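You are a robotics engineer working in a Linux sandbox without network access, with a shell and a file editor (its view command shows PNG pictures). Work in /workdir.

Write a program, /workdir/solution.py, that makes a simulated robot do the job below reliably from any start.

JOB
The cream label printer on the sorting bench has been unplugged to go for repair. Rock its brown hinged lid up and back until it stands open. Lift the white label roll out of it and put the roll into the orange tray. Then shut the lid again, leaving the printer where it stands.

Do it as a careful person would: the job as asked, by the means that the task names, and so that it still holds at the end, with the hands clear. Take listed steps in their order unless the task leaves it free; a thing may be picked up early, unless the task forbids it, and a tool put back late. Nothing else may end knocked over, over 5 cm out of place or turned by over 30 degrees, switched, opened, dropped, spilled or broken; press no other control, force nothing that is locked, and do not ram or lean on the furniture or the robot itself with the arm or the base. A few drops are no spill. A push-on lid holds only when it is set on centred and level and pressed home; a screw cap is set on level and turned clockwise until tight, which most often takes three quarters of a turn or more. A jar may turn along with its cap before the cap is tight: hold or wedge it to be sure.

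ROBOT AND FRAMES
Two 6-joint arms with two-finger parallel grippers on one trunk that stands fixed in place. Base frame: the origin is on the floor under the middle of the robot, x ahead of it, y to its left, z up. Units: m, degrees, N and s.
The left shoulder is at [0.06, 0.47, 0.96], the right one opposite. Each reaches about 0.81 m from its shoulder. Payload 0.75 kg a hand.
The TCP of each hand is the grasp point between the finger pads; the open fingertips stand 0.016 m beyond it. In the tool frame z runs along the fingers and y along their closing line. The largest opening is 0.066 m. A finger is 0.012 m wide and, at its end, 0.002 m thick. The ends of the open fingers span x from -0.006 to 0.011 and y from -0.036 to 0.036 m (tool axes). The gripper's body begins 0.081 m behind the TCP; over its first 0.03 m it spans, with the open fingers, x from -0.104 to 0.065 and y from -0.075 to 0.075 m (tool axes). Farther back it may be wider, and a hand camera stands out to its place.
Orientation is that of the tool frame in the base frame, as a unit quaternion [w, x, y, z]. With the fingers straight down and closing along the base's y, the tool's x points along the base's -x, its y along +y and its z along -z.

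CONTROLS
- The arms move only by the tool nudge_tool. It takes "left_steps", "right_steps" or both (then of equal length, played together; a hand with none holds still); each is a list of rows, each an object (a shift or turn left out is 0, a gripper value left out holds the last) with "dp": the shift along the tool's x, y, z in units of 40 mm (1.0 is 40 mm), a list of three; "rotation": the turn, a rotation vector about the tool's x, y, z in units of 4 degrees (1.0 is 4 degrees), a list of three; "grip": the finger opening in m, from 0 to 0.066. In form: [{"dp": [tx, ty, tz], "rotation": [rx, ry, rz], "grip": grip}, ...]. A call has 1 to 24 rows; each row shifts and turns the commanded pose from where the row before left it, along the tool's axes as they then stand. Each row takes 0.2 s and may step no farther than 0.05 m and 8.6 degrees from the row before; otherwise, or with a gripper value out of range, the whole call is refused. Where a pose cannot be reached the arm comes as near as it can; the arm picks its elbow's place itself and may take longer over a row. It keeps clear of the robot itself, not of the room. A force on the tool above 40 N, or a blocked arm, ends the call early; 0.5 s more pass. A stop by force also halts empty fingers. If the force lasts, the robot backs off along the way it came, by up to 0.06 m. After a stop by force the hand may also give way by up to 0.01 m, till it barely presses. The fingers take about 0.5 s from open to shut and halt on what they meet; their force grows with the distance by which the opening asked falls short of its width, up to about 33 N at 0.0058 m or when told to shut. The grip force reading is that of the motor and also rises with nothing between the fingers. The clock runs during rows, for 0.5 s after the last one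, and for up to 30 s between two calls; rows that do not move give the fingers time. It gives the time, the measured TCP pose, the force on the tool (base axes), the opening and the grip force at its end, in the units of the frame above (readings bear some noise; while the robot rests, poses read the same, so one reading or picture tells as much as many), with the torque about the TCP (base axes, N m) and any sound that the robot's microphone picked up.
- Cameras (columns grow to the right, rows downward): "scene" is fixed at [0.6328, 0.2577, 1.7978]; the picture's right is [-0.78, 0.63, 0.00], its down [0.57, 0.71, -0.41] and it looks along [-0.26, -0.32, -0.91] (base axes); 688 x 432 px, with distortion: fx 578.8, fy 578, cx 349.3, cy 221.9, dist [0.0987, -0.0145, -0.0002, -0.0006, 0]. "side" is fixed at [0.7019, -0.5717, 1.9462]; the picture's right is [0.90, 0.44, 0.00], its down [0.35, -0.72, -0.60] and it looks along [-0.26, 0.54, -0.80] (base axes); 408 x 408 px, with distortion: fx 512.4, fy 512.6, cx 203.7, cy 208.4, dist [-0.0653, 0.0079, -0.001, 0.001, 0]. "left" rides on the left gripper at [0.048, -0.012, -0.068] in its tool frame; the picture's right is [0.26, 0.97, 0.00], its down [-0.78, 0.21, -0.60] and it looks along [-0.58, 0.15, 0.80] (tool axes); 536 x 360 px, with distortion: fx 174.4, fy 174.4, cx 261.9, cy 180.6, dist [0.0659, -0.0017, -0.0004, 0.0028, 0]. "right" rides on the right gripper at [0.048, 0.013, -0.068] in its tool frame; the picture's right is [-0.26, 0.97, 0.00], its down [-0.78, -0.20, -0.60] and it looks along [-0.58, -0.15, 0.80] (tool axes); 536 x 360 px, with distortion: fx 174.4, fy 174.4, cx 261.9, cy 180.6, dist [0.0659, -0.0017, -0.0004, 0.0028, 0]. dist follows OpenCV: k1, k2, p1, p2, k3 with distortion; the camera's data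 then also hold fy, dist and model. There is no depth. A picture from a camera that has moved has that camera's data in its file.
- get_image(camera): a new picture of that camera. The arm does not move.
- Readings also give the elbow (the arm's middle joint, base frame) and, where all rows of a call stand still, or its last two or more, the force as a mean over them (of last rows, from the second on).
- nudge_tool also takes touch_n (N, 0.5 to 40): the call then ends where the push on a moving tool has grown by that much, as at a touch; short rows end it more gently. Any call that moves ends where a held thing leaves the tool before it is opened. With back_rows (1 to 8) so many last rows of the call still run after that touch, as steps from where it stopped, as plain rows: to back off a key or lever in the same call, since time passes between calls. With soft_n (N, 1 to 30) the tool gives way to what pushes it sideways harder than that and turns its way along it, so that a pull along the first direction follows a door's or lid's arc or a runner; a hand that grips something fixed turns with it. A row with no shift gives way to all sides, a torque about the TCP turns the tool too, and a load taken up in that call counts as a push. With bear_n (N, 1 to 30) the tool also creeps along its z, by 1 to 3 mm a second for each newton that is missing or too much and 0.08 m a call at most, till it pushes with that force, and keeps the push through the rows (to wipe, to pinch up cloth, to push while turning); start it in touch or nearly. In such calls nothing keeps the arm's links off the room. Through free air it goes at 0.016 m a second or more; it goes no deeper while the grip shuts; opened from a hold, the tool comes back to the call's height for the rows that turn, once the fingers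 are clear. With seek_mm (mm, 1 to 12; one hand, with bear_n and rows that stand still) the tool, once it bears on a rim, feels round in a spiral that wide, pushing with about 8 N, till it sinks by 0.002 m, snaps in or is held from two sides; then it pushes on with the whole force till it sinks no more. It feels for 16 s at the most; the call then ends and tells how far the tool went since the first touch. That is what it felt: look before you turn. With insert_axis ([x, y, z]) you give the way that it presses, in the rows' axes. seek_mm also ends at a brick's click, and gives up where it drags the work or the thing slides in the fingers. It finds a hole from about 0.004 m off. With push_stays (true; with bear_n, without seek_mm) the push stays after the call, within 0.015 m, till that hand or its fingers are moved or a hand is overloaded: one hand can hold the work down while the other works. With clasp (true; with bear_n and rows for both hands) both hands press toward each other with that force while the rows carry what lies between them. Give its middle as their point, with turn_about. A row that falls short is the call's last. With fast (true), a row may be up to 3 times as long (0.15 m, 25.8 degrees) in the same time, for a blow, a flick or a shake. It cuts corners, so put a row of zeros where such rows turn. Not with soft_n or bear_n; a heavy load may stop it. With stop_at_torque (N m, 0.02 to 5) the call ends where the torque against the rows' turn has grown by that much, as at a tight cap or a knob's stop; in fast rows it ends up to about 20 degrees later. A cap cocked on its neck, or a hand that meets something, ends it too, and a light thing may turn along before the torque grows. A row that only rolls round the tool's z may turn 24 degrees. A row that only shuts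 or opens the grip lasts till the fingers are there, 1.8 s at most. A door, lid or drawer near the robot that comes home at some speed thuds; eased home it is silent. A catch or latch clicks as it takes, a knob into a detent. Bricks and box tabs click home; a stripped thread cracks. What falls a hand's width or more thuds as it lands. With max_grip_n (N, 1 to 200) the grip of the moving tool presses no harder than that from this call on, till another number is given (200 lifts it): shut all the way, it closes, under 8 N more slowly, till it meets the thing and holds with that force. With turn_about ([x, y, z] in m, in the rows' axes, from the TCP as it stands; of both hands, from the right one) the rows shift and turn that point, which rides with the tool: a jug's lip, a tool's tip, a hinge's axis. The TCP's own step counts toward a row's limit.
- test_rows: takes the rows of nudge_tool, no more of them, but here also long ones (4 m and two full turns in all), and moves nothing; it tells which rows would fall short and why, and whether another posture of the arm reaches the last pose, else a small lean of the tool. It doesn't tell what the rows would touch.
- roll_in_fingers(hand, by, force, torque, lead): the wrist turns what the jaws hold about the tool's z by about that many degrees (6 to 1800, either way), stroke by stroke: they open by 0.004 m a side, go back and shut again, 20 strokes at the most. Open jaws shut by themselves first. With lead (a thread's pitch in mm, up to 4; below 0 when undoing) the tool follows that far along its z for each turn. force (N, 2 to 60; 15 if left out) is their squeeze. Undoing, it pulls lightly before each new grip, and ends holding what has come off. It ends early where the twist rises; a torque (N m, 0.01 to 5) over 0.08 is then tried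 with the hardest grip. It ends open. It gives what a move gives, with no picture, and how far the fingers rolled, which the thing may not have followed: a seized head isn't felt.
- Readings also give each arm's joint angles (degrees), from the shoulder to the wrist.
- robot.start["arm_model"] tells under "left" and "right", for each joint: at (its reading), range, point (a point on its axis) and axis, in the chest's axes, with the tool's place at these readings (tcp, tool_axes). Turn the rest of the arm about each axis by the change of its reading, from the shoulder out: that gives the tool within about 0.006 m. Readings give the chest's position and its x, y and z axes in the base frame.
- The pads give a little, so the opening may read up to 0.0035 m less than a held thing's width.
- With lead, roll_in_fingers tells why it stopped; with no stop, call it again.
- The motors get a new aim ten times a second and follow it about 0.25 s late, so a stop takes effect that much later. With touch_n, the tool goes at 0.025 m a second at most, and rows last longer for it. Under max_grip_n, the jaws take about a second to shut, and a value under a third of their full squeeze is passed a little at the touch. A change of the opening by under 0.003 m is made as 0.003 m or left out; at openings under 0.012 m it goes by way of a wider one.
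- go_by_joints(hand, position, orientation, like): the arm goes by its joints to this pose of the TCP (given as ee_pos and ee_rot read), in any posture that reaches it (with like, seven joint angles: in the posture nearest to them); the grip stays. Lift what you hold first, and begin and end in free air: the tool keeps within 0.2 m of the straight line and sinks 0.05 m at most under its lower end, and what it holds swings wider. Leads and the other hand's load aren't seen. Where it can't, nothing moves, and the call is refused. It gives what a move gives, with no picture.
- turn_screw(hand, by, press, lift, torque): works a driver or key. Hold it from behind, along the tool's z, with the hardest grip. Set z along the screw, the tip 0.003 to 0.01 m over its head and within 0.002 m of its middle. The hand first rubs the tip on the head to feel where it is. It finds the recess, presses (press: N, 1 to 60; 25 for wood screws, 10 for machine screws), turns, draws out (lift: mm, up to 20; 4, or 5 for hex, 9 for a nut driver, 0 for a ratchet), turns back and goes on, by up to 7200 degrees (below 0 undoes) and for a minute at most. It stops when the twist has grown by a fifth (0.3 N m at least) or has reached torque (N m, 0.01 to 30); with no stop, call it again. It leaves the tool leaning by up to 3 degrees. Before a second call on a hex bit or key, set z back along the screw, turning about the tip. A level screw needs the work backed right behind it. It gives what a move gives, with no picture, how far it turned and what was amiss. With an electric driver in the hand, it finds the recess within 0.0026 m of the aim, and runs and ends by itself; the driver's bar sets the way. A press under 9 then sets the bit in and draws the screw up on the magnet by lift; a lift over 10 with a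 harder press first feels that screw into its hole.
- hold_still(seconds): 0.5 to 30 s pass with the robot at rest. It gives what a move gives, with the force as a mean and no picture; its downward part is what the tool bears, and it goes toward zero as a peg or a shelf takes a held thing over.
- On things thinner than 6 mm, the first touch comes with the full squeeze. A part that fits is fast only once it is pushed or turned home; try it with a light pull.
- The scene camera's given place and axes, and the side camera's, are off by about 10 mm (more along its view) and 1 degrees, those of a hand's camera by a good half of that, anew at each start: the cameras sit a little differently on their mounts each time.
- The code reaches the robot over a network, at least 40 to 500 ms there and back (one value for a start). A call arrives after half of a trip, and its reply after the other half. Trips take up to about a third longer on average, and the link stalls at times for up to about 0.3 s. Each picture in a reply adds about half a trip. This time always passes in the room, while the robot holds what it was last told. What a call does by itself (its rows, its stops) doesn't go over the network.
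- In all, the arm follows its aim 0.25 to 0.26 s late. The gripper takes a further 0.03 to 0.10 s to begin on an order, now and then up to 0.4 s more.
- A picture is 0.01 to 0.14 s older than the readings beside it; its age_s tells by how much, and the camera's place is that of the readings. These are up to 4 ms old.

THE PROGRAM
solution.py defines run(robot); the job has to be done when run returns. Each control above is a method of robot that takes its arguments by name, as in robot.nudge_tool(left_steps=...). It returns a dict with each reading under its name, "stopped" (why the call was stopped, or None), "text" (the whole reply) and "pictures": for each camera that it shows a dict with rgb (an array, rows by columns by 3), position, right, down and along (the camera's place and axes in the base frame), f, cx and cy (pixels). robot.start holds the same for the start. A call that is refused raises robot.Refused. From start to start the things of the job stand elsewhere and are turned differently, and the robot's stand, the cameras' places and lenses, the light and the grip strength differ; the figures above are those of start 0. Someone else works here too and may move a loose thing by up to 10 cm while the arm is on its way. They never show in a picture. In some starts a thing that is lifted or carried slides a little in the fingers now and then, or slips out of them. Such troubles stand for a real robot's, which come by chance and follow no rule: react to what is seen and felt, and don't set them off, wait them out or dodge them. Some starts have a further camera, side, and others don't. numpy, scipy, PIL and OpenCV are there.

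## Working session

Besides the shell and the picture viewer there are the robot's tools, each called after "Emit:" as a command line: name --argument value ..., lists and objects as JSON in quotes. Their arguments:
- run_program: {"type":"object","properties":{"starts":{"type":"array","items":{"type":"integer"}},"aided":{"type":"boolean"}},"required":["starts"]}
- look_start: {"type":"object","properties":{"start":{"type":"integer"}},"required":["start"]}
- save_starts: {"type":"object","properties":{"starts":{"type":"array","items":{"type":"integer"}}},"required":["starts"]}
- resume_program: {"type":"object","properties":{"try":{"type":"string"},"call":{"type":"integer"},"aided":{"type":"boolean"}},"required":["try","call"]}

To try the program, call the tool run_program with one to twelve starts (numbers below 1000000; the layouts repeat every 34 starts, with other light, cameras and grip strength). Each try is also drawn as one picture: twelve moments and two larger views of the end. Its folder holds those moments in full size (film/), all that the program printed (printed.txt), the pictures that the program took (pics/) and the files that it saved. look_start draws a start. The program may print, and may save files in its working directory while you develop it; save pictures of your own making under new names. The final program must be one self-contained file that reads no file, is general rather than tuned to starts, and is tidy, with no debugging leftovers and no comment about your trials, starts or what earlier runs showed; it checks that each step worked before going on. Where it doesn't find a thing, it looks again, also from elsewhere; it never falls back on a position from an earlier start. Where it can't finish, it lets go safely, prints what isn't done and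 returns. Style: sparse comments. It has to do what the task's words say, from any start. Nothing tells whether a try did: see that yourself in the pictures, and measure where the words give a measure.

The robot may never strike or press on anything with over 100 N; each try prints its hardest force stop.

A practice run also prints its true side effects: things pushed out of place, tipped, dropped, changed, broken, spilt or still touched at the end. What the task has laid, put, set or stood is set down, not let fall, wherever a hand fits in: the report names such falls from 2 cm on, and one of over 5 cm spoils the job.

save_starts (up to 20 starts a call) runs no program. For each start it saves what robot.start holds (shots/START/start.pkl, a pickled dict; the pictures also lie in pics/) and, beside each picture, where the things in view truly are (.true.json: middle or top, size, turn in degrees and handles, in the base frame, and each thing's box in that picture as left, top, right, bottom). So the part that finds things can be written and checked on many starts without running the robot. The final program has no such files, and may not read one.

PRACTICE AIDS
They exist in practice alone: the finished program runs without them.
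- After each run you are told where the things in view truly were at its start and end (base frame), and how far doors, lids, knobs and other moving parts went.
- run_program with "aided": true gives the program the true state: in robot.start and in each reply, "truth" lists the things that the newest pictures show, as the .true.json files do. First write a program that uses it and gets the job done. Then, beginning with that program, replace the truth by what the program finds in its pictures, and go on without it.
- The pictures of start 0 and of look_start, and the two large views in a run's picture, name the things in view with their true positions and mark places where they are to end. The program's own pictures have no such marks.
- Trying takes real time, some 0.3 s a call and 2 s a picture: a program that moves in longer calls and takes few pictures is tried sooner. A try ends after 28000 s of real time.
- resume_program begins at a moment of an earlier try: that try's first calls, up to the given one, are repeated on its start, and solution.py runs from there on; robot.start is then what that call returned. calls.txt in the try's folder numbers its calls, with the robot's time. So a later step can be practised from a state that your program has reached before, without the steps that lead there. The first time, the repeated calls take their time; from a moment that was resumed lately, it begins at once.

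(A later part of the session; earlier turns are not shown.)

```bash
cd /workdir && ls && wc -l src/*.py && cat dev/build.sh && cat src/a_geometry.py src/b_vision.py
```

```text
all.py
dev
pics
runs
shots
solution.py
src
src_v1
src_v2
start0
tab.py
  167 src/a_geometry.py
  238 src/b_vision.py
  272 src/c_arm.py
  292 src/d_scene.py
  560 src/e_job.py
 1529 total
#!/bin/sh
cd /workdir; cat src/[a-z]_*.py dev/wrap.py $1 > solution.py; python -m py_compile solution.py && rm -rf __pycache__
"""Opens the label printer, moves its roll into the orange tray and shuts the lid again.

Poses come from fitting the outlines of simple solid models to the pictures. One Gaussian estimate holds the
things' poses together with the errors of the arms' joints and of the cameras, so each picture also calibrates.
Hand poses are those of the middle of the fingertips, in the base frame; angles are in radians.
"""
import cv2
import numpy as np
from scipy.ndimage import map_coordinates
from scipy.spatial import ConvexHull, KDTree
from scipy.spatial.transform import Rotation

MM = 0.001
DEG = np.pi / 180
X, Y, Z = np.eye(3)
HANDS = ('left', 'right')


class Setback(Exception):
    """A step went otherwise than planned and has to be begun again."""


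class Unfinished(Exception):
    """The job can't be carried on."""


# ---------------------------------------------------------------- geometry

def unit(v):
    return v / (np.linalg.norm(v, axis=-1, keepdims=True) + 1e-12)


def turn(vector):
    return cv2.Rodrigues(np.asarray(vector, float))[0]


def turn_between(a, b):
    """Rotation vector, in a's axes, that takes orientation a to b."""
    return Rotation.from_matrix(a.T @ b).as_rotvec()


def heading(azimuth, dip):
    return np.array([np.cos(azimuth) * np.cos(dip), np.sin(azimuth) * np.cos(dip), -np.sin(dip)])


def aim(along, camera_side):
    """Tool orientation with the fingers along one direction and the hand's camera towards another."""
    x = unit(camera_side - (camera_side @ along) * along)
    return np.stack([x, np.cross(along, x), along], 1)


def between(a, b, share):
    return a[0] + share * (b[0] - a[0]), a[1] @ turn(share * turn_between(a[1], b[1]))


def place(points, pose):
    """Points of a thing that stands upright at pose (x, y, z, yaw), in the base frame."""
    return points @ turn(pose[3] * Z).T + pose[:3]


def relative(points, pose):
    return (points - pose[:3]) @ turn(pose[3] * Z)


def grid(*axes):
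    return np.array(np.meshgrid(*axes, indexing='ij')).reshape(len(axes), -1).T


def span(limit, step):
    return np.arange(-round(limit / step), round(limit / step) + 1) * step


def box(x, y, z, rounding=0.0):
    """Corner points of a box with rounded edges; limits in mm, result in m."""
    low, high = np.array([x, y, z], float).T
    r = np.minimum(rounding, (high - low) / 2 - 0.05)
    cap = unit(grid([0., 1.], [0., 1.], [0., 1.])[1:]) if r.max() > 0 else np.zeros((1, 3))
    return np.vstack([(low + high) / 2 + s * ((high - low) / 2 - r + r * cap) for s in grid(*[[-1, 1]] * 3)]) * MM


def cylinder(centre, axis, radius, length):
    a = np.linspace(0, 2 * np.pi, 32, endpoint=False)
    rings = [np.stack([np.full(32, s * length / 2), radius * np.cos(a), radius * np.sin(a)], 1) for s in (-1, 1)]
    return (np.roll(np.vstack(rings), axis, 1) + centre) * MM


def box_edges(x, y, z):
    corners = box(x, y, z)
    return np.vstack([np.linspace(corners[i], corners[i + k], 80) for k in (1, 2, 4) for i in range(8) if not i & k])


def box_distance(points, x, y, z=(-1e4, 1e4)):
    """Signed distance of points from a box whose limits are in mm."""
    low, high = np.array([x, y, z], float).T * MM
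    out = np.maximum(low - points, points - high)
    return np.linalg.norm(np.maximum(out, 0), axis=-1) + np.minimum(out.max(-1), 0)


# ---------------------------------------------------------------- shapes

# Printer frame: middle of the body's top, x towards the hinge. Tray frame: middle of its underside.
BENCH = 0.86
PRINTER_HEIGHT = 91 * MM
HINGE = np.array([72, 0, 3]) * MM
LID_OPEN = 95 * DEG
ROLL_RADIUS = 30 * MM
ROLL_IN_WELL = np.array([22, 0, -1, 0]) * MM
TRAY_FLOOR = 4 * MM
TRAY_INSIDE = np.array([80, 60]) * MM
WIDE_OPEN = 66 * MM
TIP = np.array([4.2, 0, 16]) * MM

BODY = {
    'body': box([-75, 75], [-75, 75], [-85, 0], 3),
    'button': box([-69, -53], [-58.5, -31.5], [0, 7.2], 1.5),
    'display': box([-75.5, -75], [-68, -16], [-29, -13.4]),
    'plate': box([-150, -75], [-45, 45], [-83.6, -80.6]),
    'slot': box([-78.5, -75], [-40, 40], [-76.5, -71.8]),
    'dial': cylinder([-82.7, 33, -50], 0, 12.3, 15.4),
}
LID = {
    'lid': box([-29.5, 69.5], [-64.5, 64.5], [0.7, 41.6], np.array([8.5, 8.5, 2.5])),
    'tab': box([-47, -29.5], [-24.6, 24.6], [29.6, 35.1]),
}
BODY_BOUNDS = [([-75, 75], [-75, 75], [-91, 0]), ([-92, -75], [20, 46], [-63, -37]), ([-150, -75], [-45, 45], [-91, -80]),
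               ([-69, -53], [-59, -31], [0, 7]), ([-69, -53], [37, 53], [0, 8])]
WELL_RIM = ([-11, 55], [-35, 35], [0, 0])
LID_BOUNDS = [([-30, 70], [-65, 65], [0, 42]), ([-47, -30], [-25, 25], [29, 35])]
ROLL = cylinder([0, 0, 0], 1, 30, 60)
TRAY = np.vstack([box([-85, 85], [-65, 65], [29, 30], np.array([13, 13, 0])),
                  box([-81, 81], [-61, 61], [0, 1], np.array([11, 11, 0]))])
TRAY_WALLS = [box(*limits, [0, 31]) for side in (-1, 1) for limits in
              ((sorted([80 * side, 86 * side]), [-66, 66]), ([-86, 86], sorted([60 * side, 66 * side])))]
FINGER = np.array([[9.1, 0, 16], [9.1, 1.5, 16], [-0.7, 0, 16], [-0.7, 1.5, 16],
                   [-15.3, 3.9, -25], [-15.3, 19, -25], [17.5, 0, -25], [17.5, 19, -25]]) * MM
FINGER_ROOT = np.array([[25, 4, -38], [25, 25, -38], [24, 6, -55], [24, 32, -55], [-26, 6, -55], [-26, 32, -55]]) * MM
COLOURS = {
    'body': (80, 2, 10), 'button': (45, -30, 25), 'display': (62, -5, 12), 'plate': (35, -2, -5), 'slot': (22, -2, -3),
    'dial': (27, 0, -2), 'lid': (25, 13, 22), 'tab': (45, -2, -5), 'roll': (85, 3, 6), 'tray': (58, 35, 48),
    'bench': (68, 8, 22),
}


def on_lid(points, angle):
    return (points - HINGE) @ turn(angle * Y).T + HINGE


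def roll_axes(pose):
    """The roll's axis is its y; its pose has that axis's tilt as a fifth value."""
    return turn(pose[3] * Z) @ turn(pose[4] * X)


def roll_at(pose, scale=1.0):
    return scale * ROLL @ roll_axes(pose).T + pose[:3]


def fingers(width, shape):
    return [(shape + width / 2 * Y) * [1, side, 1] for side in (1, -1)]


def hand_spheres(width):
    """Spheres (x, y, z from the fingertips, radius) that cover the gripper."""
    edges = [FINGER[:4] + t * (FINGER[[6, 7, 4, 5]] - FINGER[:4]) for t in np.linspace(0, 1, 6)]
    points = np.vstack(fingers(width, np.vstack(edges + [FINGER_ROOT, FINGER_ROOT[2:] - 20 * MM * Z])))
    body = np.vstack([grid([-14, 14], span(60, 20), [-96], [17]), grid([-55, -82], [0], [-105], [27]),
                      grid([54], [-14, 14], [-76], [14]), grid([0], [0], [-125, -150, -175, -200], [38])]) * MM
    return np.vstack([np.c_[points, np.zeros(len(points))], body]) - np.r_[TIP, 0]


# ---------------------------------------------------------------- vision

CHROMA = np.diag(np.float32([1, 1.6, 1.3]))


class Picture:
    def __init__(self, camera, data):
        self.camera = camera
        self.position = np.array(data['position'], float)
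        self.axes = Rotation.from_matrix(np.array([data['right'], data['down'], data['along']], float).T).as_matrix()
        self.focal = np.array([data['f'], data.get('fy', data['f'])], float)
        self.centre = np.array([data['cx'], data['cy']], float)
        self.dist = [float(k) for k in data.get('dist', np.zeros(5))]
        rgb = cv2.GaussianBlur(np.asarray(data['rgb'], np.float32)[..., :3] / 255, (0, 0), 0.7)
        self.lab = cv2.cvtColor(rgb, cv2.COLOR_RGB2Lab)
        self.size = np.array(rgb.shape[1::-1])

    def project(self, p):
        """Pixels of points given in the camera's frame."""
        z = np.maximum(p[..., 2], MM)
        x, y = np.clip(p[..., 0] / z, -9, 9), np.clip(p[..., 1] / z, -9, 9)
        k1, k2, p1, p2, k3 = self.dist
        r = np.minimum(x * x + y * y, 1.5 * float(np.sum((self.size / 2 / self.focal) ** 2)))
        g = 1 + r * (k1 + r * (k2 + r * k3))
        u = x * g + 2 * p1 * x * y + p2 * (r + 2 * x * x)
        v = y * g + p1 * (r + 2 * y * y) + 2 * p2 * x * y
        return np.stack([u, v], -1) * self.focal + self.centre

    def shows(self, uv, margin=2):
        return np.all((uv >= margin) & (uv <= self.size - 1 - margin), -1)

    def colours(self, uv):
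        at = [uv[..., 1], uv[..., 0]]
        return np.stack([map_coordinates(self.lab[..., c], at, order=1, mode='nearest') for c in range(3)], -1)

    def pixels(self, uv):
        return tuple(np.clip(uv[..., k] + 0.5, 0, self.size[k] - 1).astype(int) for k in (1, 0))

    def free_depth(self, blockers):
        """How far each pixel sees before one of the blockers may be in the way."""
        depth = np.full(self.size[::-1], 9, np.float32)
        for solid in sorted(blockers, key=lambda v: -v[:, 2].min()):
            outline = cv2.convexHull(np.int32(self.project(solid[solid[:, 2] > MM])))
            cv2.fillPoly(depth, [outline], float(solid[:, 2].min()))
        depth[[0, -1]] = depth[:, [0, -1]] = 0
        return depth


def hidden(points, solid, grow=-0.3 * MM):
    """Which points a convex solid hides from a camera at the origin."""
    planes = ConvexHull(solid).equations
    rate = planes[:, :3] @ points.T
    t = (grow - planes[:, 3:]) / np.where(np.abs(rate) < 1e-12, 1e-12, rate)
    return np.where(rate < 0, t, 0).max(0) < np.minimum(np.where(rate >= 0, t, 1).min(0), 0.997)


def surface_samples(solids, count):
    """Points that a camera at the origin sees on the solids and just around them, with colours and weights."""
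    rng = np.random.default_rng(0)
    points, colours, weights = [], [], []
    largest = 0
    for name, v in solids.items():
        hull = ConvexHull(v)
        faces = v[hull.simplices[hull.equations[:, 3] > 0]]
        area = np.abs(np.linalg.det(faces)) / np.linalg.norm(faces.mean(1), axis=1) ** 3
        if area.sum() <= 0:
            continue
        largest = max(largest, area.sum())
        p = np.einsum('nk,nkd->nd', rng.dirichlet([1, 1, 1], 4 * count), rng.choice(faces, 4 * count, p=area / area.sum()))
        for other, w in solids.items():
            if other != name:
                p = p[~hidden(p, w)]
        seen = area.sum() * len(p)
        p = p[:int(np.clip(count * area.sum() / largest, count / 6, count))]
        points += list(p)
        colours += [COLOURS[name]] * len(p)
        weights += [seen ** 0.4 / max(len(p), 1)] * len(p)
    corners = np.vstack(list(solids.values()))
    depth = np.linalg.norm(corners.mean(0))
    view = aim(corners.mean(0) / depth, np.array([0.1, 1, 0.1]))
    corners = corners @ view
    flat = depth * corners[:, :2] / np.maximum(corners[:, 2:], 0.2 * depth)
    ring = flat[ConvexHull(flat).vertices]
    run = np.r_[0, np.cumsum(np.linalg.norm(np.roll(ring, -1, 0) - ring, axis=1))]
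    ring = np.stack([np.interp(np.linspace(0, run[-1], count), run[:-1], c, period=run[-1]) for c in ring.T], 1)
    points += list(np.c_[ring + 10 * MM * unit(ring - ring.mean(0)), np.full(count, depth)] @ view.T)
    colours += [COLOURS['bench']] * count
    weights += [sum(weights) / len(solids) / count] * count
    return np.array(points), np.array(colours, np.float32), np.array(weights, np.float32)


def likeness(pic, points, colours, weights, free):
    """Correlation of the expected colours with the picture's, for each set of points in the camera's frame."""
    at = pic.pixels(pic.project(np.float32(points)))
    w = weights * ((points[..., 2] < free[at]) & (points[..., 2] > 0))
    total = w.sum(1) + 1e-9
    w = w / total[:, None]
    a, b = pic.lab[at] @ CHROMA, colours @ CHROMA
    mean_a, mean_b = np.einsum('nm,nmc->nc', w, a), w @ b
    ab = np.einsum('nm,nm->n', w, np.einsum('nmc,mc->nm', a, b)) - np.sum(mean_a * mean_b, 1)
    aa = np.einsum('nm,nm->n', w, np.einsum('nmc,nmc->nm', a, a)) - np.sum(mean_a ** 2, 1)
    bb = w @ np.sum(b * b, 1) - np.sum(mean_b ** 2, 1)
    return ab / np.sqrt((aa + 0.1 * bb + 10) * (bb + 10)) * np.minimum(1, 2.5 * total / weights.sum())


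def outline_samples(pic, solids, blockers=(), spacing=3.0):
    """Visible points on the solids' outlines, by solid, as (corner, next corner, share of the way)."""
    found = {}
    for name, v in solids.items():
        ring = cv2.convexHull(np.float32(v[:, :2] / np.maximum(v[:, 2:], MM)), returnPoints=False)[:, 0]
        uv = pic.project(v[ring])
        run = np.r_[0, np.cumsum(np.minimum(np.linalg.norm(np.roll(uv, -1, 0) - uv, axis=1), 400))]
        at = np.arange(spacing / 2, run[-1], spacing)
        k = np.searchsorted(run, at) - 1
        i, j, t = ring[k], np.roll(ring, -1)[k], ((at - run[k]) / (run[k + 1] - run[k]))[:, None]
        p = v[i] * (1 - t) + v[j] * t
        ok = pic.shows(pic.project(p), 4) & (np.minimum(v[i, 2], v[j, 2]) > 5 * MM)
        for other, w in solids.items():
            if other != name:
                ok &= ~hidden(p, w)
        for w in blockers:
            ok &= ~hidden(p, w, 1.5 * MM)
        if ok.sum() >= 3:
            found[name] = (i[ok], j[ok], t[ok])
    return found


def outline_points(solids, samples, shift=0.0):
    return np.vstack([solids[n][i] * (1 - t - shift) + solids[n][j] * (t + shift) for n, (i, j, t) in samples.items()])


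def outline_normals(pic, solids, samples):
    uv = pic.project(outline_points(solids, samples))
    along = unit(pic.project(outline_points(solids, samples, 0.01)) - uv)
    return uv, along, np.stack([along[:, 1], -along[:, 0]], 1)


def find_edges(pic, solids, samples, reach):
    """Seeks each sample's edge along its outward normal; gives the edge's pixel, the normal and a weight."""
    uv, along, normal = outline_normals(pic, solids, samples)
    s = np.arange(-reach - 3, reach + 3.1, 0.5)
    line = uv[:, None] + s[:, None] * normal[:, None]
    c = sum(pic.colours(line + k * along[:, None]) for k in (-1, 0, 1)) / 3
    step = np.linalg.norm((c[:, 8:-4] - c[:, 4:-8]) * [1, 1.5, 1.5], axis=-1)
    s, alike = s[6:-6], []
    for inner in np.split(c[:, 1:-11], np.cumsum([len(i) for i, _, _ in samples.values()])[:-1]):
        own = np.median(inner[:, :len(s) // 2].reshape(-1, 3), 0)
        alike.append(0.03 + np.exp(-0.5 * np.sum(((inner - own) / [20, 7, 8]) ** 2, -1)))
    alike = np.vstack(alike)
    peak = np.pad((step[:, 1:-1] >= step[:, :-2]) & (step[:, 1:-1] > step[:, 2:]), ((0, 0), (1, 1)))
    score = peak * np.minimum(step, 25) * alike * np.exp(-0.5 * (s / (0.7 * reach)) ** 2)
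    row, k = np.arange(len(uv)), np.clip(score.argmax(1), 1, len(s) - 2)
    before, top, after = step[row, k - 1], step[row, k], step[row, k + 1]
    offset = s[k] + 0.25 * np.clip((before - after) / np.minimum(before - 2 * top + after, -1e-6), -1, 1)
    weight = peak[row, k] * np.clip((top - 2) / 10, 0, 1) * np.minimum(alike[row, k], 1)
    return uv + offset[:, None] * normal, normal, weight


def fit_outlines(pic, model, x, mean, cov, reaches, sampler, trust=0.3):
    """Adjusts x, from a Gaussian prior, till the outlines of the solids model(x) lie on the picture's edges.

    Gives x, its covariance and, by solid, how many outline samples found an edge and how many there were.
    """
    sigma, prior = np.sqrt(np.diag(cov)), np.linalg.inv(cov)
    information, support = prior, {}
    for reach in reaches:
        solids = model(x)
        samples = sampler(solids)
        if not samples:
            return x, cov, {}
        edge, normal, weight = find_edges(pic, solids, samples, reach)

        def miss(y):
            return np.sum((pic.project(outline_points(model(y), samples)) - edge) * normal, 1)

        r = miss(x)
        jacobian = np.stack([(miss(x + d) - r) / d.sum() for d in np.diag(1e-3 * sigma)], 1)
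        dx = np.zeros(len(x))
        for scale in np.linspace(reach / 2, max(0.6, reach / 6), 5):
            w = trust * weight / (1 + ((r + jacobian @ dx) / scale) ** 2) ** 2
            information = jacobian.T @ (w[:, None] * jacobian) + prior
            dx = -np.linalg.solve(information, jacobian.T @ (w * r) + prior @ (x - mean))
        x = x + dx
        good = (np.abs(r + jacobian @ dx) < 1.2) & (weight > 0.15)
        parts = np.split(good, np.cumsum([len(i) for i, _, _ in samples.values()])[:-1])
        support = {name: (int(part.sum()), len(part)) for name, part in zip(samples, parts)}
    return x, np.linalg.inv(information), support


def supported(support, names, count, share):
    good, total = np.sum([support.get(name, (0, 0)) for name in names], 0)
    return good >= count and good + 5 >= share * total


class Belief:
    """One Gaussian over named groups of unknowns."""

    def __init__(self):
        self.slots, self.mean, self.cov = {}, np.zeros(0), np.zeros((0, 0))

    def __getitem__(self, name):
        return self.mean[self.slots[name]]

    def __contains__(self, name):
        return name in self.slots

    def set(self, name, mean, sigma):
        if name not in self.slots:
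            self.slots[name] = len(self.mean) + np.arange(len(sigma))
            self.mean, self.cov = np.pad(self.mean, (0, len(sigma))), np.pad(self.cov, (0, len(sigma)))
        k = self.slots[name]
        self.mean[k], self.cov[k], self.cov[:, k] = mean, 0, 0
        self.loosen(name, sigma)

    def loosen(self, name, sigma):
        self.cov[self.slots[name], self.slots[name]] += np.square(sigma)

    def forget(self, name):
        self.slots.pop(name, None)

    def index(self, names):
        return np.concatenate([self.slots[name] for name in names])

    def marginal(self, names):
        k = self.index(names)
        return self.mean[k], self.cov[np.ix_(k, k)]

    def unpack(self, names, x):
        return dict(zip(names, np.split(x, np.cumsum([len(self.slots[name]) for name in names])[:-1])))

    def update(self, names, mean, cov):
        old_mean, old_cov = self.marginal(names)
        gain = np.linalg.solve(old_cov, self.cov[self.index(names)]).T
        self.mean = self.mean + gain @ (mean - old_mean)
        self.cov = self.cov + gain @ (cov - old_cov) @ gain.T
        self.cov = (self.cov + self.cov.T) / 2
```

```bash
cd /workdir && cat src/c_arm.py src/d_scene.py
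```

```text
# ---------------------------------------------------------------- arms

class Arm:
    """One arm. Its angles are: azimuth, upper arm from upright, elbow bend, forearm twist, wrist pitch, wrist roll."""

    FRICTION = np.array([0.2, 1.05, 0.35, 0.2, 0.3, 0.3]) * DEG
    PLAY = np.array([0.3, 0.4, 0.5, 1.2, 0.8, 1.2]) * DEG

    def __init__(self, robot, hand, belief):
        self.robot, self.hand, self.belief = robot, hand, belief
        start = robot.start
        model = start['arm_model'][hand]
        self.joints = [i for i, axis in enumerate(model['axis']) if np.linalg.norm(axis) > 0.5]
        _, shoulder, elbow, _, wrist, _ = np.array(model['point'])[self.joints]
        self.shoulder = start['chest position'] + shoulder @ start['chest axes']
        self.upper, self.fore, self.palm = np.linalg.norm(np.diff([shoulder, elbow, wrist, model['tcp']], axis=0), axis=1)
        self.side = np.sign(self.shoulder[1])
        crank = np.arccos(unit(elbow - shoulder)[2]) - model['at'][self.joints[1]] * DEG
        self.signs = np.array([-self.side, 1, 1, -self.side, 1, -self.side])
        self.offsets = np.array([0, -crank, crank, 0, 0, 0])
        self.limits = np.sort((np.array(model['range'])[self.joints].T * DEG - self.offsets) * self.signs, 0)
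        self.sag = np.array([0, 1.3, 0.35, 0, 0.2, 0]) * DEG
        self.drag = np.zeros(6)
        self.load, self.load_axes = None, np.eye(3)
        self.read(start)
        self.command = self.forward(self.angles - self.sag)
        self.seen_at = self.angles
        tcp, axes = self.tcp(self.forward(self.angles))
        pic = Picture(hand, start['pictures'][hand])
        self.stated_mount = self.mount = (axes.T @ (pic.position - tcp), axes.T @ pic.axes)
        self.calibrated = self.calibrate_camera(pic)
        belief.set(hand, 0, np.array([1, 0.7, 0.9, 2.5, 1.2, 2.5]) * DEG)

    @staticmethod
    def tcp(pose):
        return pose[0] - pose[1] @ TIP, pose[1]

    def links(self, q):
        swing = turn(q[0] * Z)
        elbow = self.shoulder + self.upper * swing @ turn(q[1] * Y)[:, 2]
        forearm = swing @ turn((q[1] + q[2]) * Y)
        return elbow, elbow + self.fore * forearm[:, 2], forearm @ turn(q[3] * Z) @ turn(q[4] * Y) @ turn(q[5] * Z)

    def forward(self, q):
        _, wrist, axes = self.links(q)
        return wrist + axes @ (TIP + self.palm * Z), axes

    def slack(self, pose):
        """How much farther the arm could stretch."""
        return self.upper + self.fore - np.linalg.norm(pose[0] - pose[1] @ (TIP + self.palm * Z) - self.shoulder)

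    def postures(self, pose):
        w = pose[0] - pose[1] @ (TIP + self.palm * Z) - self.shoulder
        d = min(np.linalg.norm(w), self.upper + self.fore - 1e-6)
        azimuth, lean = np.arctan2(w[1], w[0]), np.arctan2(np.hypot(w[0], w[1]), w[2])
        upper = lean - np.arccos((self.upper ** 2 + d * d - self.fore ** 2) / (2 * self.upper * d))
        fore = lean + np.arccos((self.fore ** 2 + d * d - self.upper ** 2) / (2 * self.fore * d))
        m = (turn(azimuth * Z) @ turn(fore * Y)).T @ pose[1]
        return [np.array([azimuth, upper, fore - upper, np.arctan2(k * m[1, 2], k * m[0, 2]),
                          k * np.arccos(np.clip(m[2, 2], -1, 1)), np.arctan2(k * m[2, 1], -k * m[2, 0])]) for k in (1, -1)]

    def inverse(self, pose, near):
        options = [q + 2 * np.pi * np.round((near - q) / (2 * np.pi)) for q in self.postures(pose)]
        return min(options, key=lambda q: np.abs(q - near).sum())

    def leeway(self, q):
        return min((q - self.limits[0]).min(), (self.limits[1] - q).min())

    def trace(self, poses, q):
        """The angles along a list of poses, beginning near q."""
        path = []
        for pose in poses:
            q = self.inverse(pose, q)
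            path.append(q)
        return path

    def can_follow(self, poses):
        """Whether the arm gets through poses that lie close together without a joint's end or a flip of the wrist."""
        path = self.trace(poses, self.posture)
        return min(map(self.leeway, path)) > 4 * DEG and np.abs(np.diff(path, axis=0)).max() < 12 * DEG

    def best_posture(self, poses):
        """The first pose's angles for the wrist posture that stays farthest from the joints' ends along the poses."""
        def merit(q):
            flips = self.load is not None and q[4] * self.angles[4] < 0
            leeway = min(map(self.leeway, self.trace(poses, q)))
            return min(leeway, 30 * DEG) - 0.03 * np.abs(q - self.angles).sum() - 0.15 * flips
        return max(self.postures(poses[0]), key=merit)

    def within_reach(self, tip, along, camera_side):
        """The pose asked for, with the fingers turned away from the shoulder as far as reaching it takes."""
        outward = unit(tip - self.shoulder)
        slack = np.clip(0.4 * self.slack((tip, aim(outward, camera_side))), 4 * MM, 25 * MM)
        for share in np.linspace(0, 1, 41):
            pose = tip, aim(unit(along + share * (outward - along)), camera_side)
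            if self.slack(pose) >= slack:
                return pose
        raise Setback('the printer is out of reach')

    def held_roll(self, scale=1.0):
        """The roll as it lies in the fingers, from their tips in the tool's axes."""
        return scale * ROLL @ self.load_axes.T + self.load

    def spheres(self, q, width, loaded=False):
        elbow, wrist, axes = self.links(q)
        hand = hand_spheres(width)
        if loaded:
            hand = np.vstack([hand, np.c_[self.held_roll(), np.zeros(len(ROLL))][::2]])
        points = np.vstack([hand[:, :3] @ axes.T + self.forward(q)[0], np.linspace(elbow, wrist, 7)])
        return points, np.r_[hand[:, 3], np.full(7, 35 * MM)]

    def solids(self):
        """Convex solids that cover the arm as it stands."""
        elbow, wrist, axes = self.links(self.posture)
        tcp, cube = self.tcp(self.pose)[0], box(*[[-45, 45]] * 3, 20)
        parts = [np.vstack(p) for p in zip(fingers(self.width, FINGER), fingers(self.width, FINGER_ROOT))]
        parts += [box([-104, 68], [-45, 45], [-135, -60]), box([-35, 35], [-80, 80], [-200, -55])]
        limbs = [np.vstack([cube + a, cube + b]) for a, b in ((self.shoulder, elbow), (elbow, wrist))]
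        return [v @ axes.T + tcp for v in parts] + limbs

    @property
    def posture(self):
        return self.angles + self.belief[self.hand]

    @property
    def pose(self):
        return self.forward(self.posture)

    def read(self, reply):
        w, x, y, z = reply[self.hand + '_ee_rot']
        axes = Rotation.from_quat([x, y, z, w]).as_matrix()
        rough = (np.array(reply[self.hand + '_joint angles'])[self.joints] * DEG - self.offsets) * self.signs
        self.angles = self.inverse((reply[self.hand + '_ee_pos'] + axes @ TIP, axes), rough)
        self.width = reply[self.hand + '_grip_width']
        self.reply = reply

    def read_picture(self, pic):
        axes = pic.axes @ self.stated_mount[1].T
        self.angles = self.inverse((pic.position + axes @ (TIP - self.stated_mount[0]), axes), self.angles)
        moved = np.abs(self.angles - self.seen_at).sum()
        self.belief.loosen(self.hand, self.PLAY * min(1.0, 0.25 + moved))
        self.seen_at = self.angles

    def camera(self, error):
        tcp, axes = self.tcp(self.forward(self.angles + error))
        return tcp + axes @ self.mount[0], axes @ self.mount[1]

    def in_camera(self, points):
        return (points - self.mount[0]) @ self.mount[1]

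    def calibrate_camera(self, pic):
        """Finds where the hand's camera really sits, from the outlines of the open fingers."""
        origin, axes = self.stated_mount

        def model(x):
            return {k: (v - origin - axes @ x[3:]) @ axes @ turn(x[:3]) for k, v in enumerate(fingers(self.width, FINGER))}

        def sampler(solids):
            samples = outline_samples(pic, solids)
            return {k: tuple(a[(s[0] < 4) | (s[1] < 4)] for a in s) for k, s in samples.items()}

        solids = model(np.zeros(6))
        samples = sampler(solids)
        normal = outline_normals(pic, solids, samples)[2][::3]
        shifts = grid(span(14, 1), span(14, 1), span(20, 2)) * MM
        uv = pic.project(outline_points(solids, samples)[::3] - shifts[:, None])
        light = np.clip(pic.lab[..., 0], 10, 50)
        contrast = (light[pic.pixels(uv + 3 * normal)] - light[pic.pixels(uv - 3 * normal)]).mean(1)
        cov = np.diag(np.square([0.4 * DEG] * 3 + [4 * MM, 4 * MM, 7 * MM]))
        x, _, support = fit_outlines(pic, model, np.r_[0, 0, 0, shifts[contrast.argmax()]], np.zeros(6), cov,
                                     (6, 4, 3, 2), sampler)
        found = all(supported(support, [k], 30, 0.5) for k in (0, 1))
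        if found:
            self.mount = origin + axes @ x[3:], axes @ turn(x[:3])
        return found

    def send(self, targets, grip=None):
        """Plays commanded poses as rows; tells whether all of them ran."""
        rows = []
        for target in targets:
            a, b = self.tcp(self.command), self.tcp(target)
            rotation = turn_between(a[1], b[1])
            count = int(max(np.linalg.norm(b[0] - a[0]) / 0.045, np.linalg.norm(rotation) / (8 * DEG))) + 1
            for k in range(count):
                shift = between(a, b, k / count)[1].T @ (b[0] - a[0]) / count
                rows.append({'dp': (shift / 0.04).tolist(), 'rotation': (rotation / count / (4 * DEG)).tolist()})
            self.command = target
        if grip is not None:
            rows = [dict(row, grip=float(g)) for row, g in zip(rows, np.broadcast_to(grip, len(rows)))]
        for k in range(0, len(rows), 24):
            self.read(self.robot.nudge_tool(**{self.hand + '_steps': rows[k:k + 24]}))
            if self.reply['stopped'] or 'out of reach' in self.reply['text']:
                self.recover_command()
                return False
        return True

    def recover_command(self):
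        lag = 0 if 'commanded pose is now the measured' in self.reply['text'] else self.sag - self.FRICTION * self.drag
        self.command = self.forward(self.angles - lag)

    def follow(self, postures, loaded=False):
        """Goes through postures that lie close together, allowing for the joints' sag and friction."""
        start = last = self.angles
        targets = []
        for q in postures - self.belief[self.hand]:
            self.drag = np.clip(self.drag + (q - last) / (0.15 * DEG), -1, 1)
            targets.append(self.forward(q - self.sag + self.FRICTION * self.drag))
            last = q
        done = self.send(targets)
        if done and not loaded and abs(last[4]) > 12 * DEG:
            self.sag += np.clip(0.4 * (self.angles - last), -0.4 * DEG, 0.4 * DEG) * (np.abs(last - start) > 0.1 * DEG)
        self.check_load()
        return done

    def move(self, *poses, step=12 * MM, loaded=False):
        """Goes in straight lines through the poses; loaded tells that the hand pushes on something."""
        path, here = [], self.pose
        for pose in poses:
            length = np.linalg.norm(pose[0] - here[0]) + 0.15 * np.linalg.norm(turn_between(here[1], pose[1]))
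            count = int(length / step) + 1
            path += [between(here, pose, (k + 1) / count) for k in range(count)]
            here = pose
        return self.follow(self.trace(path, self.posture), loaded)

    def settle(self, pose, tolerance, tries=4):
        """Moves till the fingertips are within a tolerance (mm, along the tool's axes) of the pose."""
        for _ in range(tries):
            if self.near(pose, tolerance):
                break
            self.move(pose)
        return self.near(pose, tolerance)

    def near(self, pose, tolerance):
        tip, axes = self.pose
        return np.all(np.abs((tip - pose[0]) @ axes) < np.multiply(tolerance, MM)) and np.linalg.norm(turn_between(axes, pose[1])) < 3 * DEG

    def set_grip(self, width):
        if abs(width - self.width) > 0.5 * MM:
            self.send([self.command] * 3, grip=width)

    def check_load(self):
        if self.load is not None and self.reply['stopped']:
            self.set_grip(0)
        if self.load is not None and self.width < 0.05:
            self.load = None
            raise Setback('the roll is not in the fingers')

    def swing(self, q):
        """Turns all joints evenly to a posture; tells whether it got there."""
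        if self.load is None:
            try:
                return self.go_by_joints(q - self.belief[self.hand])
            except self.robot.Refused:
                pass
        count = int(np.max(np.abs(q - self.posture) / np.array([2, 2, 2.5, 6, 4, 6]) / DEG)) + 2
        self.follow(np.linspace(self.posture, q, count)[1:])
        return np.linalg.norm(self.pose[0] - self.forward(q)[0]) < 0.03 and np.abs(self.posture - q).max() < 30 * DEG

    def go_by_joints(self, angles):
        drag = np.clip((angles - self.angles) / DEG, -1, 1)
        target = np.clip(angles - self.sag + self.FRICTION * drag, self.limits[0] + DEG, self.limits[1] - DEG)
        tcp, axes = self.tcp(self.forward(target))
        like = np.zeros(7)
        like[self.joints] = (target * self.signs + self.offsets) / DEG
        self.read(self.robot.go_by_joints(hand=self.hand, position=tcp.tolist(), like=like.tolist(),
                                          orientation=np.roll(Rotation.from_matrix(axes).as_quat(), 1).tolist()))
        self.drag, self.command = drag, self.forward(target)
        if self.reply['stopped']:
            self.recover_command()
        return not self.reply['stopped']


# ---------------------------------------------------------------- what is where

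ROLL_DOUBT = [12 * MM, 12 * MM, 3 * MM, 15 * DEG, 0.5 * DEG]
ASKEW_DOUBT = [8 * MM, 8 * MM, 8 * MM, 20 * DEG, 20 * DEG]
BENCH_GRID = grid(0.55 + span(0.22, 0.01), span(0.4, 0.01), [BENCH])


class Scene:
    """The things' poses, kept up to date from pictures."""

    def __init__(self, robot):
        self.robot, self.belief = robot, Belief()
        self.arms = {hand: Arm(robot, hand, self.belief) for hand in HANDS}
        self.cameras = [name for name in robot.start['pictures'] if name not in HANDS]
        for camera in self.cameras:
            self.belief.set(camera, 0, [0.7 * DEG] * 3 + [7 * MM, 7 * MM, 12 * MM])
        self.belief.set('printer', [0, 0, BENCH + PRINTER_HEIGHT, 0], [1, 1, 3 * MM, 3])
        self.belief.set('tray', [0, 0, BENCH, 0], [1, 1, 3 * MM, 3])
        self.belief.set('lid', 0, [0.1 * DEG])
        self.belief.set('roll', 0, ROLL_DOUBT)
        self.found, self.support = set(), {}
        self.first_pictures = {}

    @property
    def printer(self):
        return self.belief['printer']

    @property
    def tray(self):
        return self.belief['tray']

    @property
    def lid(self):
        return self.belief['lid'][0]

    def distance(self, points):
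        """How far points are from the bench, the printer and the tray's rim."""
        p, t = relative(points, self.printer), relative(points, self.tray)
        lid = on_lid(p, -self.lid)
        rim = np.abs(box_distance(t, [-83, 83], [-63, 63])) - 3 * MM
        return np.min([t[:, 2], np.maximum(rim, t[:, 2] - 30 * MM)] + [box_distance(p, *b) for b in BODY_BOUNDS]
                      + [box_distance(lid, *b) for b in LID_BOUNDS], 0)

    def room(self, spots):
        """How far spots on the bench are from the printer, the tray and whatever else was seen lying there."""
        p, t = relative(spots, self.printer), relative(spots, self.tray)
        cluttered = np.ones(len(BENCH_GRID), bool)
        for pic in self.first_pictures.values():
            colours, seen = self.on_bench(pic)
            cluttered &= ~seen | (np.linalg.norm((colours - np.median(colours[seen], 0)) / [2.5, 1, 1.5], axis=1) > 8)
        clutter = np.sort(np.linalg.norm((spots[:, None] - BENCH_GRID[cluttered])[..., :2], axis=-1), 1)[:, 6]
        return np.min([box_distance(p, *b[:2]) for b in BODY_BOUNDS] + [box_distance(t, [-86, 86], [-66, 66]), clutter], 0)

    def clearance(self, arm, q, width=None):
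        """The gap between the arm and the things: as it is, with what it holds, or empty at a given opening."""
        points, radii = arm.spheres(q, arm.width, arm.load is not None) if width is None else arm.spheres(q, width)
        return (self.distance(points) - radii).min()

    def snap(self, camera):
        pic = Picture(camera, self.robot.get_image(camera=camera)['pictures'][camera])
        if camera in HANDS:
            self.arms[camera].read_picture(pic)
        return pic

    def viewpoint(self, pic, error=None):
        error = self.belief[pic.camera] if error is None else error
        if pic.camera in HANDS:
            return self.arms[pic.camera].camera(error)
        return pic.position + pic.axes @ error[3:], pic.axes @ turn(error[:3])

    def on_bench(self, pic):
        """The colours at a grid of points on the bench, and which of the points are in the picture."""
        points = self.in_view(pic, BENCH_GRID)
        uv = pic.project(points)
        colours = pic.lab[pic.pixels(uv)]
        return colours, pic.shows(uv) & (points[:, 2] > 0) & (colours[:, 0] > 25)

    def in_view(self, pic, points):
        origin, axes = self.viewpoint(pic)
        return (points - origin) @ axes

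    def blockers(self, pic, thing=None):
        """The arms, and the things other than the one named, as solids in the camera's frame."""
        solids = [v for arm in self.arms.values() if arm.hand != pic.camera for v in arm.solids()]
        if thing in ('tray', 'roll') and 'printer' in self.found:
            solids += [place(v, self.printer) for v in (BODY['body'], on_lid(LID['lid'], self.lid))]
        if thing == 'roll':
            solids += [place(v, self.tray) for v in TRAY_WALLS]
        elif thing and 'roll' in self.found:
            solids.append(roll_at(self.belief['roll'], 1.2))
        solids = [self.in_view(pic, v) for v in solids]
        if pic.camera in HANDS:
            arm = self.arms[pic.camera]
            solids += [arm.in_camera(v) for shape in (FINGER, FINGER_ROOT) for v in fingers(arm.width, shape)]
            if arm.load is not None:
                solids.append(arm.in_camera(arm.held_roll(1.15) + TIP))
        return [v for v in solids if (v[:, 2] > MM).sum() > 3]

    def unknowns(self, thing):
        return [thing] + [name for name in ('lid', 'well') if thing == 'printer' and name in self.belief]

    def shape(self, thing, state):
        if thing != 'printer':
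            return {thing: TRAY if thing == 'tray' else ROLL @ turn(state['roll'][4] * X).T}
        solids = BODY | {name: on_lid(v, state['lid'][0]) for name, v in LID.items()}
        if 'well' in state:
            solids['roll'] = place(ROLL, state['well'])
        return solids

    def search(self, pic, thing, poses):
        """Colour likeness of the thing at each of the poses; the printer's have the lid's angle as a fifth value."""
        origin, axes = self.viewpoint(pic)
        free, scores = pic.free_depth(self.blockers(pic, None if thing == 'roll' else thing)), np.zeros(len(poses))
        state = {name: self.belief[name] for name in self.unknowns(thing)}
        for angles in np.unique(poses[:, 3:], axis=0):
            chosen = np.all(poses[:, 3:] == angles, 1)
            middle = poses[chosen].mean(0)
            solids = {name: place(v, middle) - origin for name, v in self.shape(thing, state | {thing: middle, 'lid': middle[4:]}).items()}
            points, colours, weights = surface_samples(solids, 40)
            shifts = (poses[chosen] - middle)[:, None, :3]
            scores[chosen] = likeness(pic, points @ axes + shifts @ axes, colours, weights, free)
        return scores

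    def candidates(self, pic, thing, centre, reach, twist, count):
        """The likeliest poses of a thing within reach and twist of a pose."""
        step = np.clip(0.05 * np.linalg.norm(self.viewpoint(pic)[0] - centre[:3]), 8 * MM, 20 * MM)
        lifts = span(20 * MM if pic.camera in HANDS else 0, 10 * MM)
        lids, finer = [[tilt] for tilt in centre[4:]], [[0] for _ in centre[4:]]
        if thing == 'printer':
            doubt = 0 if twist else np.sqrt(self.belief.marginal(['lid'])[1][0, 0])
            lids = [np.unique(np.clip(self.lid + span(2.5 * doubt, 4 * DEG), 0, LID_OPEN))]
            finer = [span(min(doubt, 2 * DEG), 2 * DEG)]
        poses = grid(*[c + span(reach, step) for c in centre[:2]], centre[2] + lifts * (twist == 0),
                     centre[3] + span(twist, 15 * DEG), *lids)
        poses = np.unique(poses, axis=0)
        scores, best = self.search(pic, thing, poses), []
        floor = max(0.3, 0.75 * scores.max())
        while len(best) < count and scores.max() > floor:
            pose = poses[scores.argmax()]
            scores[(np.linalg.norm(poses[:, :2] - pose[:2], axis=1) < 0.05) & (np.abs(poses[:, 3] - pose[3]) < 40 * DEG)] = 0
            fine = pose + grid(*[span(step, step / 3)] * 2, lifts / 2, span(min(twist, 10 * DEG), 5 * DEG), *finer)
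            best.append(fine[self.search(pic, thing, fine).argmax()])
        return best

    def fit(self, pic, thing, pose, loose, wide=True):
        """Fits the thing's outline from a first pose; gives a merit and the belief's update, or None."""
        names = self.unknowns(thing) + [pic.camera]
        mean, cov = self.belief.marginal(names)
        cov = cov + np.diag(np.pad(np.square(loose), (0, len(mean) - len(loose))))
        blockers = self.blockers(pic, thing)
        if thing == 'roll':
            # The roll's underside fades into its shadow.
            blockers.append(self.in_view(pic, place(box([-60, 60], [-60, 60], [-40, -16]), pose)))

        def model(x):
            state = self.belief.unpack(names, x)
            origin, axes = self.viewpoint(pic, state[pic.camera])
            return {name: (place(v, state[thing]) - origin) @ axes for name, v in self.shape(thing, state).items()}

        reaches = (14, 14, 10, 7, 5, 3, 2) if wide and pic.camera in HANDS else (6, 4, 3, 2)
        x, after, support = fit_outlines(pic, model, np.r_[pose, mean[len(pose):]], mean, cov, reaches,
                                         lambda solids: outline_samples(pic, solids, blockers),
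                                         0.01 if thing == 'tray' else 0.3)
        surprise = (x - mean) @ np.linalg.solve(cov, x - mean)
        debug('fit', pic, thing, model(x), blockers, support, surprise, x)
        if thing == 'printer':
            matches = supported(support, ['body', 'lid'], 35, 0.5) and supported(support, ['lid', 'tab'], 0, 0.55)
        else:
            matches = supported(support, ['tray'], 25, 0.5) or supported(support, ['roll'], 12, 0.55)
        if matches and surprise < 50:
            return sum(good for good, _ in support.values()), (names, x, after, support)

    def adopt(self, pic, thing, poses, loose):
        fits = [self.fit(pic, thing, pose, loose) for pose in poses]
        fits = list(filter(None, fits + [thing == 'roll' and self.fit(pic, thing, poses[-1], loose, wide=False)]))
        if fits:
            names, x, cov, self.support = max(fits, key=lambda fit: fit[0])[1]
            self.belief.loosen(thing, loose)
            self.belief.update(names, x, cov)
            self.found.add(thing)
            debug('located', self, pic, thing, 0.14 if loose[0] > 0.01 else 0)
        return bool(fits)

    def locate_near(self, pic, thing):
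        pose = self.belief[thing]
        loose = [2 * MM, 2 * MM, 0.5 * MM, DEG, 0.3 * DEG] if thing == 'roll' else [0.5 * MM, 0.5 * MM, 0.1 * MM, 0.2 * DEG]
        return self.adopt(pic, thing, self.candidates(pic, thing, pose, 0.03, 0, 1) + [pose], loose)

    def locate_lid(self, pic):
        """Tries the lid at all of its angles."""
        mean, cov = self.belief.marginal(['lid'])
        self.belief.set('lid', mean, [40 * DEG])
        found = self.locate_near(pic, 'printer')
        if not found:
            self.belief.set('lid', mean, np.sqrt(cov[0]))
        return found

    def locate(self, pic, thing):
        """Updates the thing's pose from a picture, seeking farther if it isn't where expected."""
        pose = self.belief[thing]
        if thing not in self.found:
            poses = self.candidates(pic, thing, np.r_[0.55, 0, pose[2], 0], 0.5, np.pi / (1 + (thing == 'tray')), 4)
            return self.adopt(pic, thing, poses, np.zeros(4))
        if thing == 'roll':
            if pose[2] > self.printer[2] - 10 * MM:
                self.locate_near(pic, 'printer')
            return self.locate_near(pic, thing) or debug('lost', self, pic, thing)
        return (self.locate_near(pic, thing)
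                or self.adopt(pic, thing, self.candidates(pic, thing, pose, 0.14, 45 * DEG, 3), [0.06, 0.06, 0, 20 * DEG])
                or thing == 'printer' and self.locate_lid(pic) or debug('lost', self, pic, thing))

    def look(self, camera, thing):
        return self.locate(self.snap(camera), thing)

    def resting_height(self, spots):
        """How high the roll's middle lies at these places."""
        points = np.c_[spots, np.zeros(len(spots))]
        p, t = relative(points, self.printer)[:, :2], relative(points, self.tray)[:, :2]
        top, floor = self.printer[2], self.tray[2]
        places = [np.all(np.abs(p - ROLL_IN_WELL[:2]) < 0.02, 1), np.all(np.abs(p) < 0.075, 1),
                  np.all(np.abs(p - [-0.11, 0]) < 0.045, 1), np.all(np.abs(t) < TRAY_INSIDE, 1)]
        return np.select(places, [top - ROLL_RADIUS, top, top - 0.08, floor + TRAY_FLOOR], floor) + ROLL_RADIUS

    def colour_at(self, pic, points):
        return np.median(pic.lab[pic.pixels(pic.project(self.in_view(pic, points)))], 0)

    def well_is_full(self, pic):
        """Seen from the front, the roll is as light as the printer's top, and the empty well is darker."""
        front, top = (self.colour_at(pic, place(grid(x, span(0.02, 0.005), z), self.printer))[0]
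                      for x, z in (([0], [0.006, 0.01, 0.014]), ([-0.05, -0.04, -0.03], [0])))
        return front > 0.8 * top and supported(self.support, ['roll'], 12, 0.8)

    def roll_merit(self, pic, pose, good, total):
        """How surely an outline is the roll's: it has to be whiter than the bench and not made of the printer's edges."""
        colours, seen = self.on_bench(pic)
        paler = self.colour_at(pic, roll_at(pose, 0.5) + 12 * MM * Z) - np.median(colours[seen], 0)
        edges = np.vstack([box_edges(*BODY_BOUNDS[0]), box_edges(*WELL_RIM), on_lid(box_edges(*LID_BOUNDS[0]), self.lid)])
        solids = {'roll': self.in_view(pic, roll_at(pose))}
        outline = pic.project(outline_points(solids, outline_samples(pic, solids)))
        shared = total * np.mean(KDTree(pic.project(self.in_view(pic, place(edges, self.printer)))).query(outline)[0] < 2)
        debug('cand', pic.n, pose[:3] * 1e3, pose[3:] / DEG, good, total, 'shared %.0f' % shared, paler, 'merit %.2f' % ((good - shared) / (total - shared + 5)))
        return (good - shared) / (total - shared + 5) * (paler[0] > -5 and paler[2] < -4)

    def roll_guesses(self, pic, centre, reach):
        """First poses for the loose roll within reach of a point: on its side, on end or askew in its well."""
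        spots = centre[:2] + grid(span(reach, 0.012), span(reach, 0.012))
        spots = np.c_[spots, self.resting_height(spots)]
        if pic.camera in self.first_pictures:
            change = cv2.blur(np.linalg.norm(pic.lab - self.first_pictures[pic.camera].lab, axis=-1), (13, 13))
            spots = spots[change[pic.pixels(pic.project(self.in_view(pic, spots)))] > 8]
        for yaws, tilt in ((span(75 * DEG, 25 * DEG), 0), ([0], 90 * DEG)) * (len(spots) > 0):
            poses = np.vstack([np.c_[spots, np.tile([yaw, tilt], (len(spots), 1))] for yaw in yaws])
            scores = self.search(pic, 'roll', poses)
            for _ in range(4 + 2 * len(yaws)):
                score, pose = scores.max(), poses[scores.argmax()]
                scores[(np.linalg.norm(poses[:, :3] - pose[:3], axis=1) < 0.03) & (np.abs(poses[:, 3] - pose[3]) < 30 * DEG)] = 0
                if score > 0.35:
                    yield pose, ROLL_DOUBT
        well = place(ROLL_IN_WELL[:3] + 10 * MM * Z, self.printer)
        if np.abs(well - centre[:3])[:2].max() < reach:
            for angles in np.vstack([grid(range(0, 360, 30), [28]), grid(range(0, 360, 45), [58])]) * DEG:
                yield np.r_[well, angles], ASKEW_DOUBT

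    def judge_roll(self, pic, guesses):
        """Fits the roll from (pose, doubt) guesses; gives the likely ones as (merit, pose, doubt), best first."""
        self.found.discard('roll')
        options = []
        for pose, doubt in guesses:
            self.belief.set('roll', pose, doubt)
            fit = self.fit(pic, 'roll', pose, np.zeros(5))
            if fit:
                _, (_, x, _, support) = fit
                if np.linalg.norm(x[:3] - pose[:3]) < 0.025:
                    options.append((self.roll_merit(pic, x[:5], *support['roll']), x[:5], doubt))
        return sorted((option for option in options if option[0] > 0.5), key=lambda option: -option[0])

    def roll_options(self, pic, centre, reach):
        debug('state', self, pic, centre, reach)
        return self.judge_roll(pic, self.roll_guesses(pic, centre, reach))

    def adopt_roll(self, pic, options):
        for _, pose, doubt in options:
            self.belief.set('roll', pose, doubt)
            if self.adopt(pic, 'roll', [pose], np.zeros(5)):
                return True
        return False

    def roll_in_tray(self):
        local = relative(self.belief['roll'][:3], self.tray)
        return np.all(np.abs(local[:2]) < TRAY_INSIDE - 12 * MM) and local[2] < TRAY_FLOOR + ROLL_RADIUS + 10 * MM
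```

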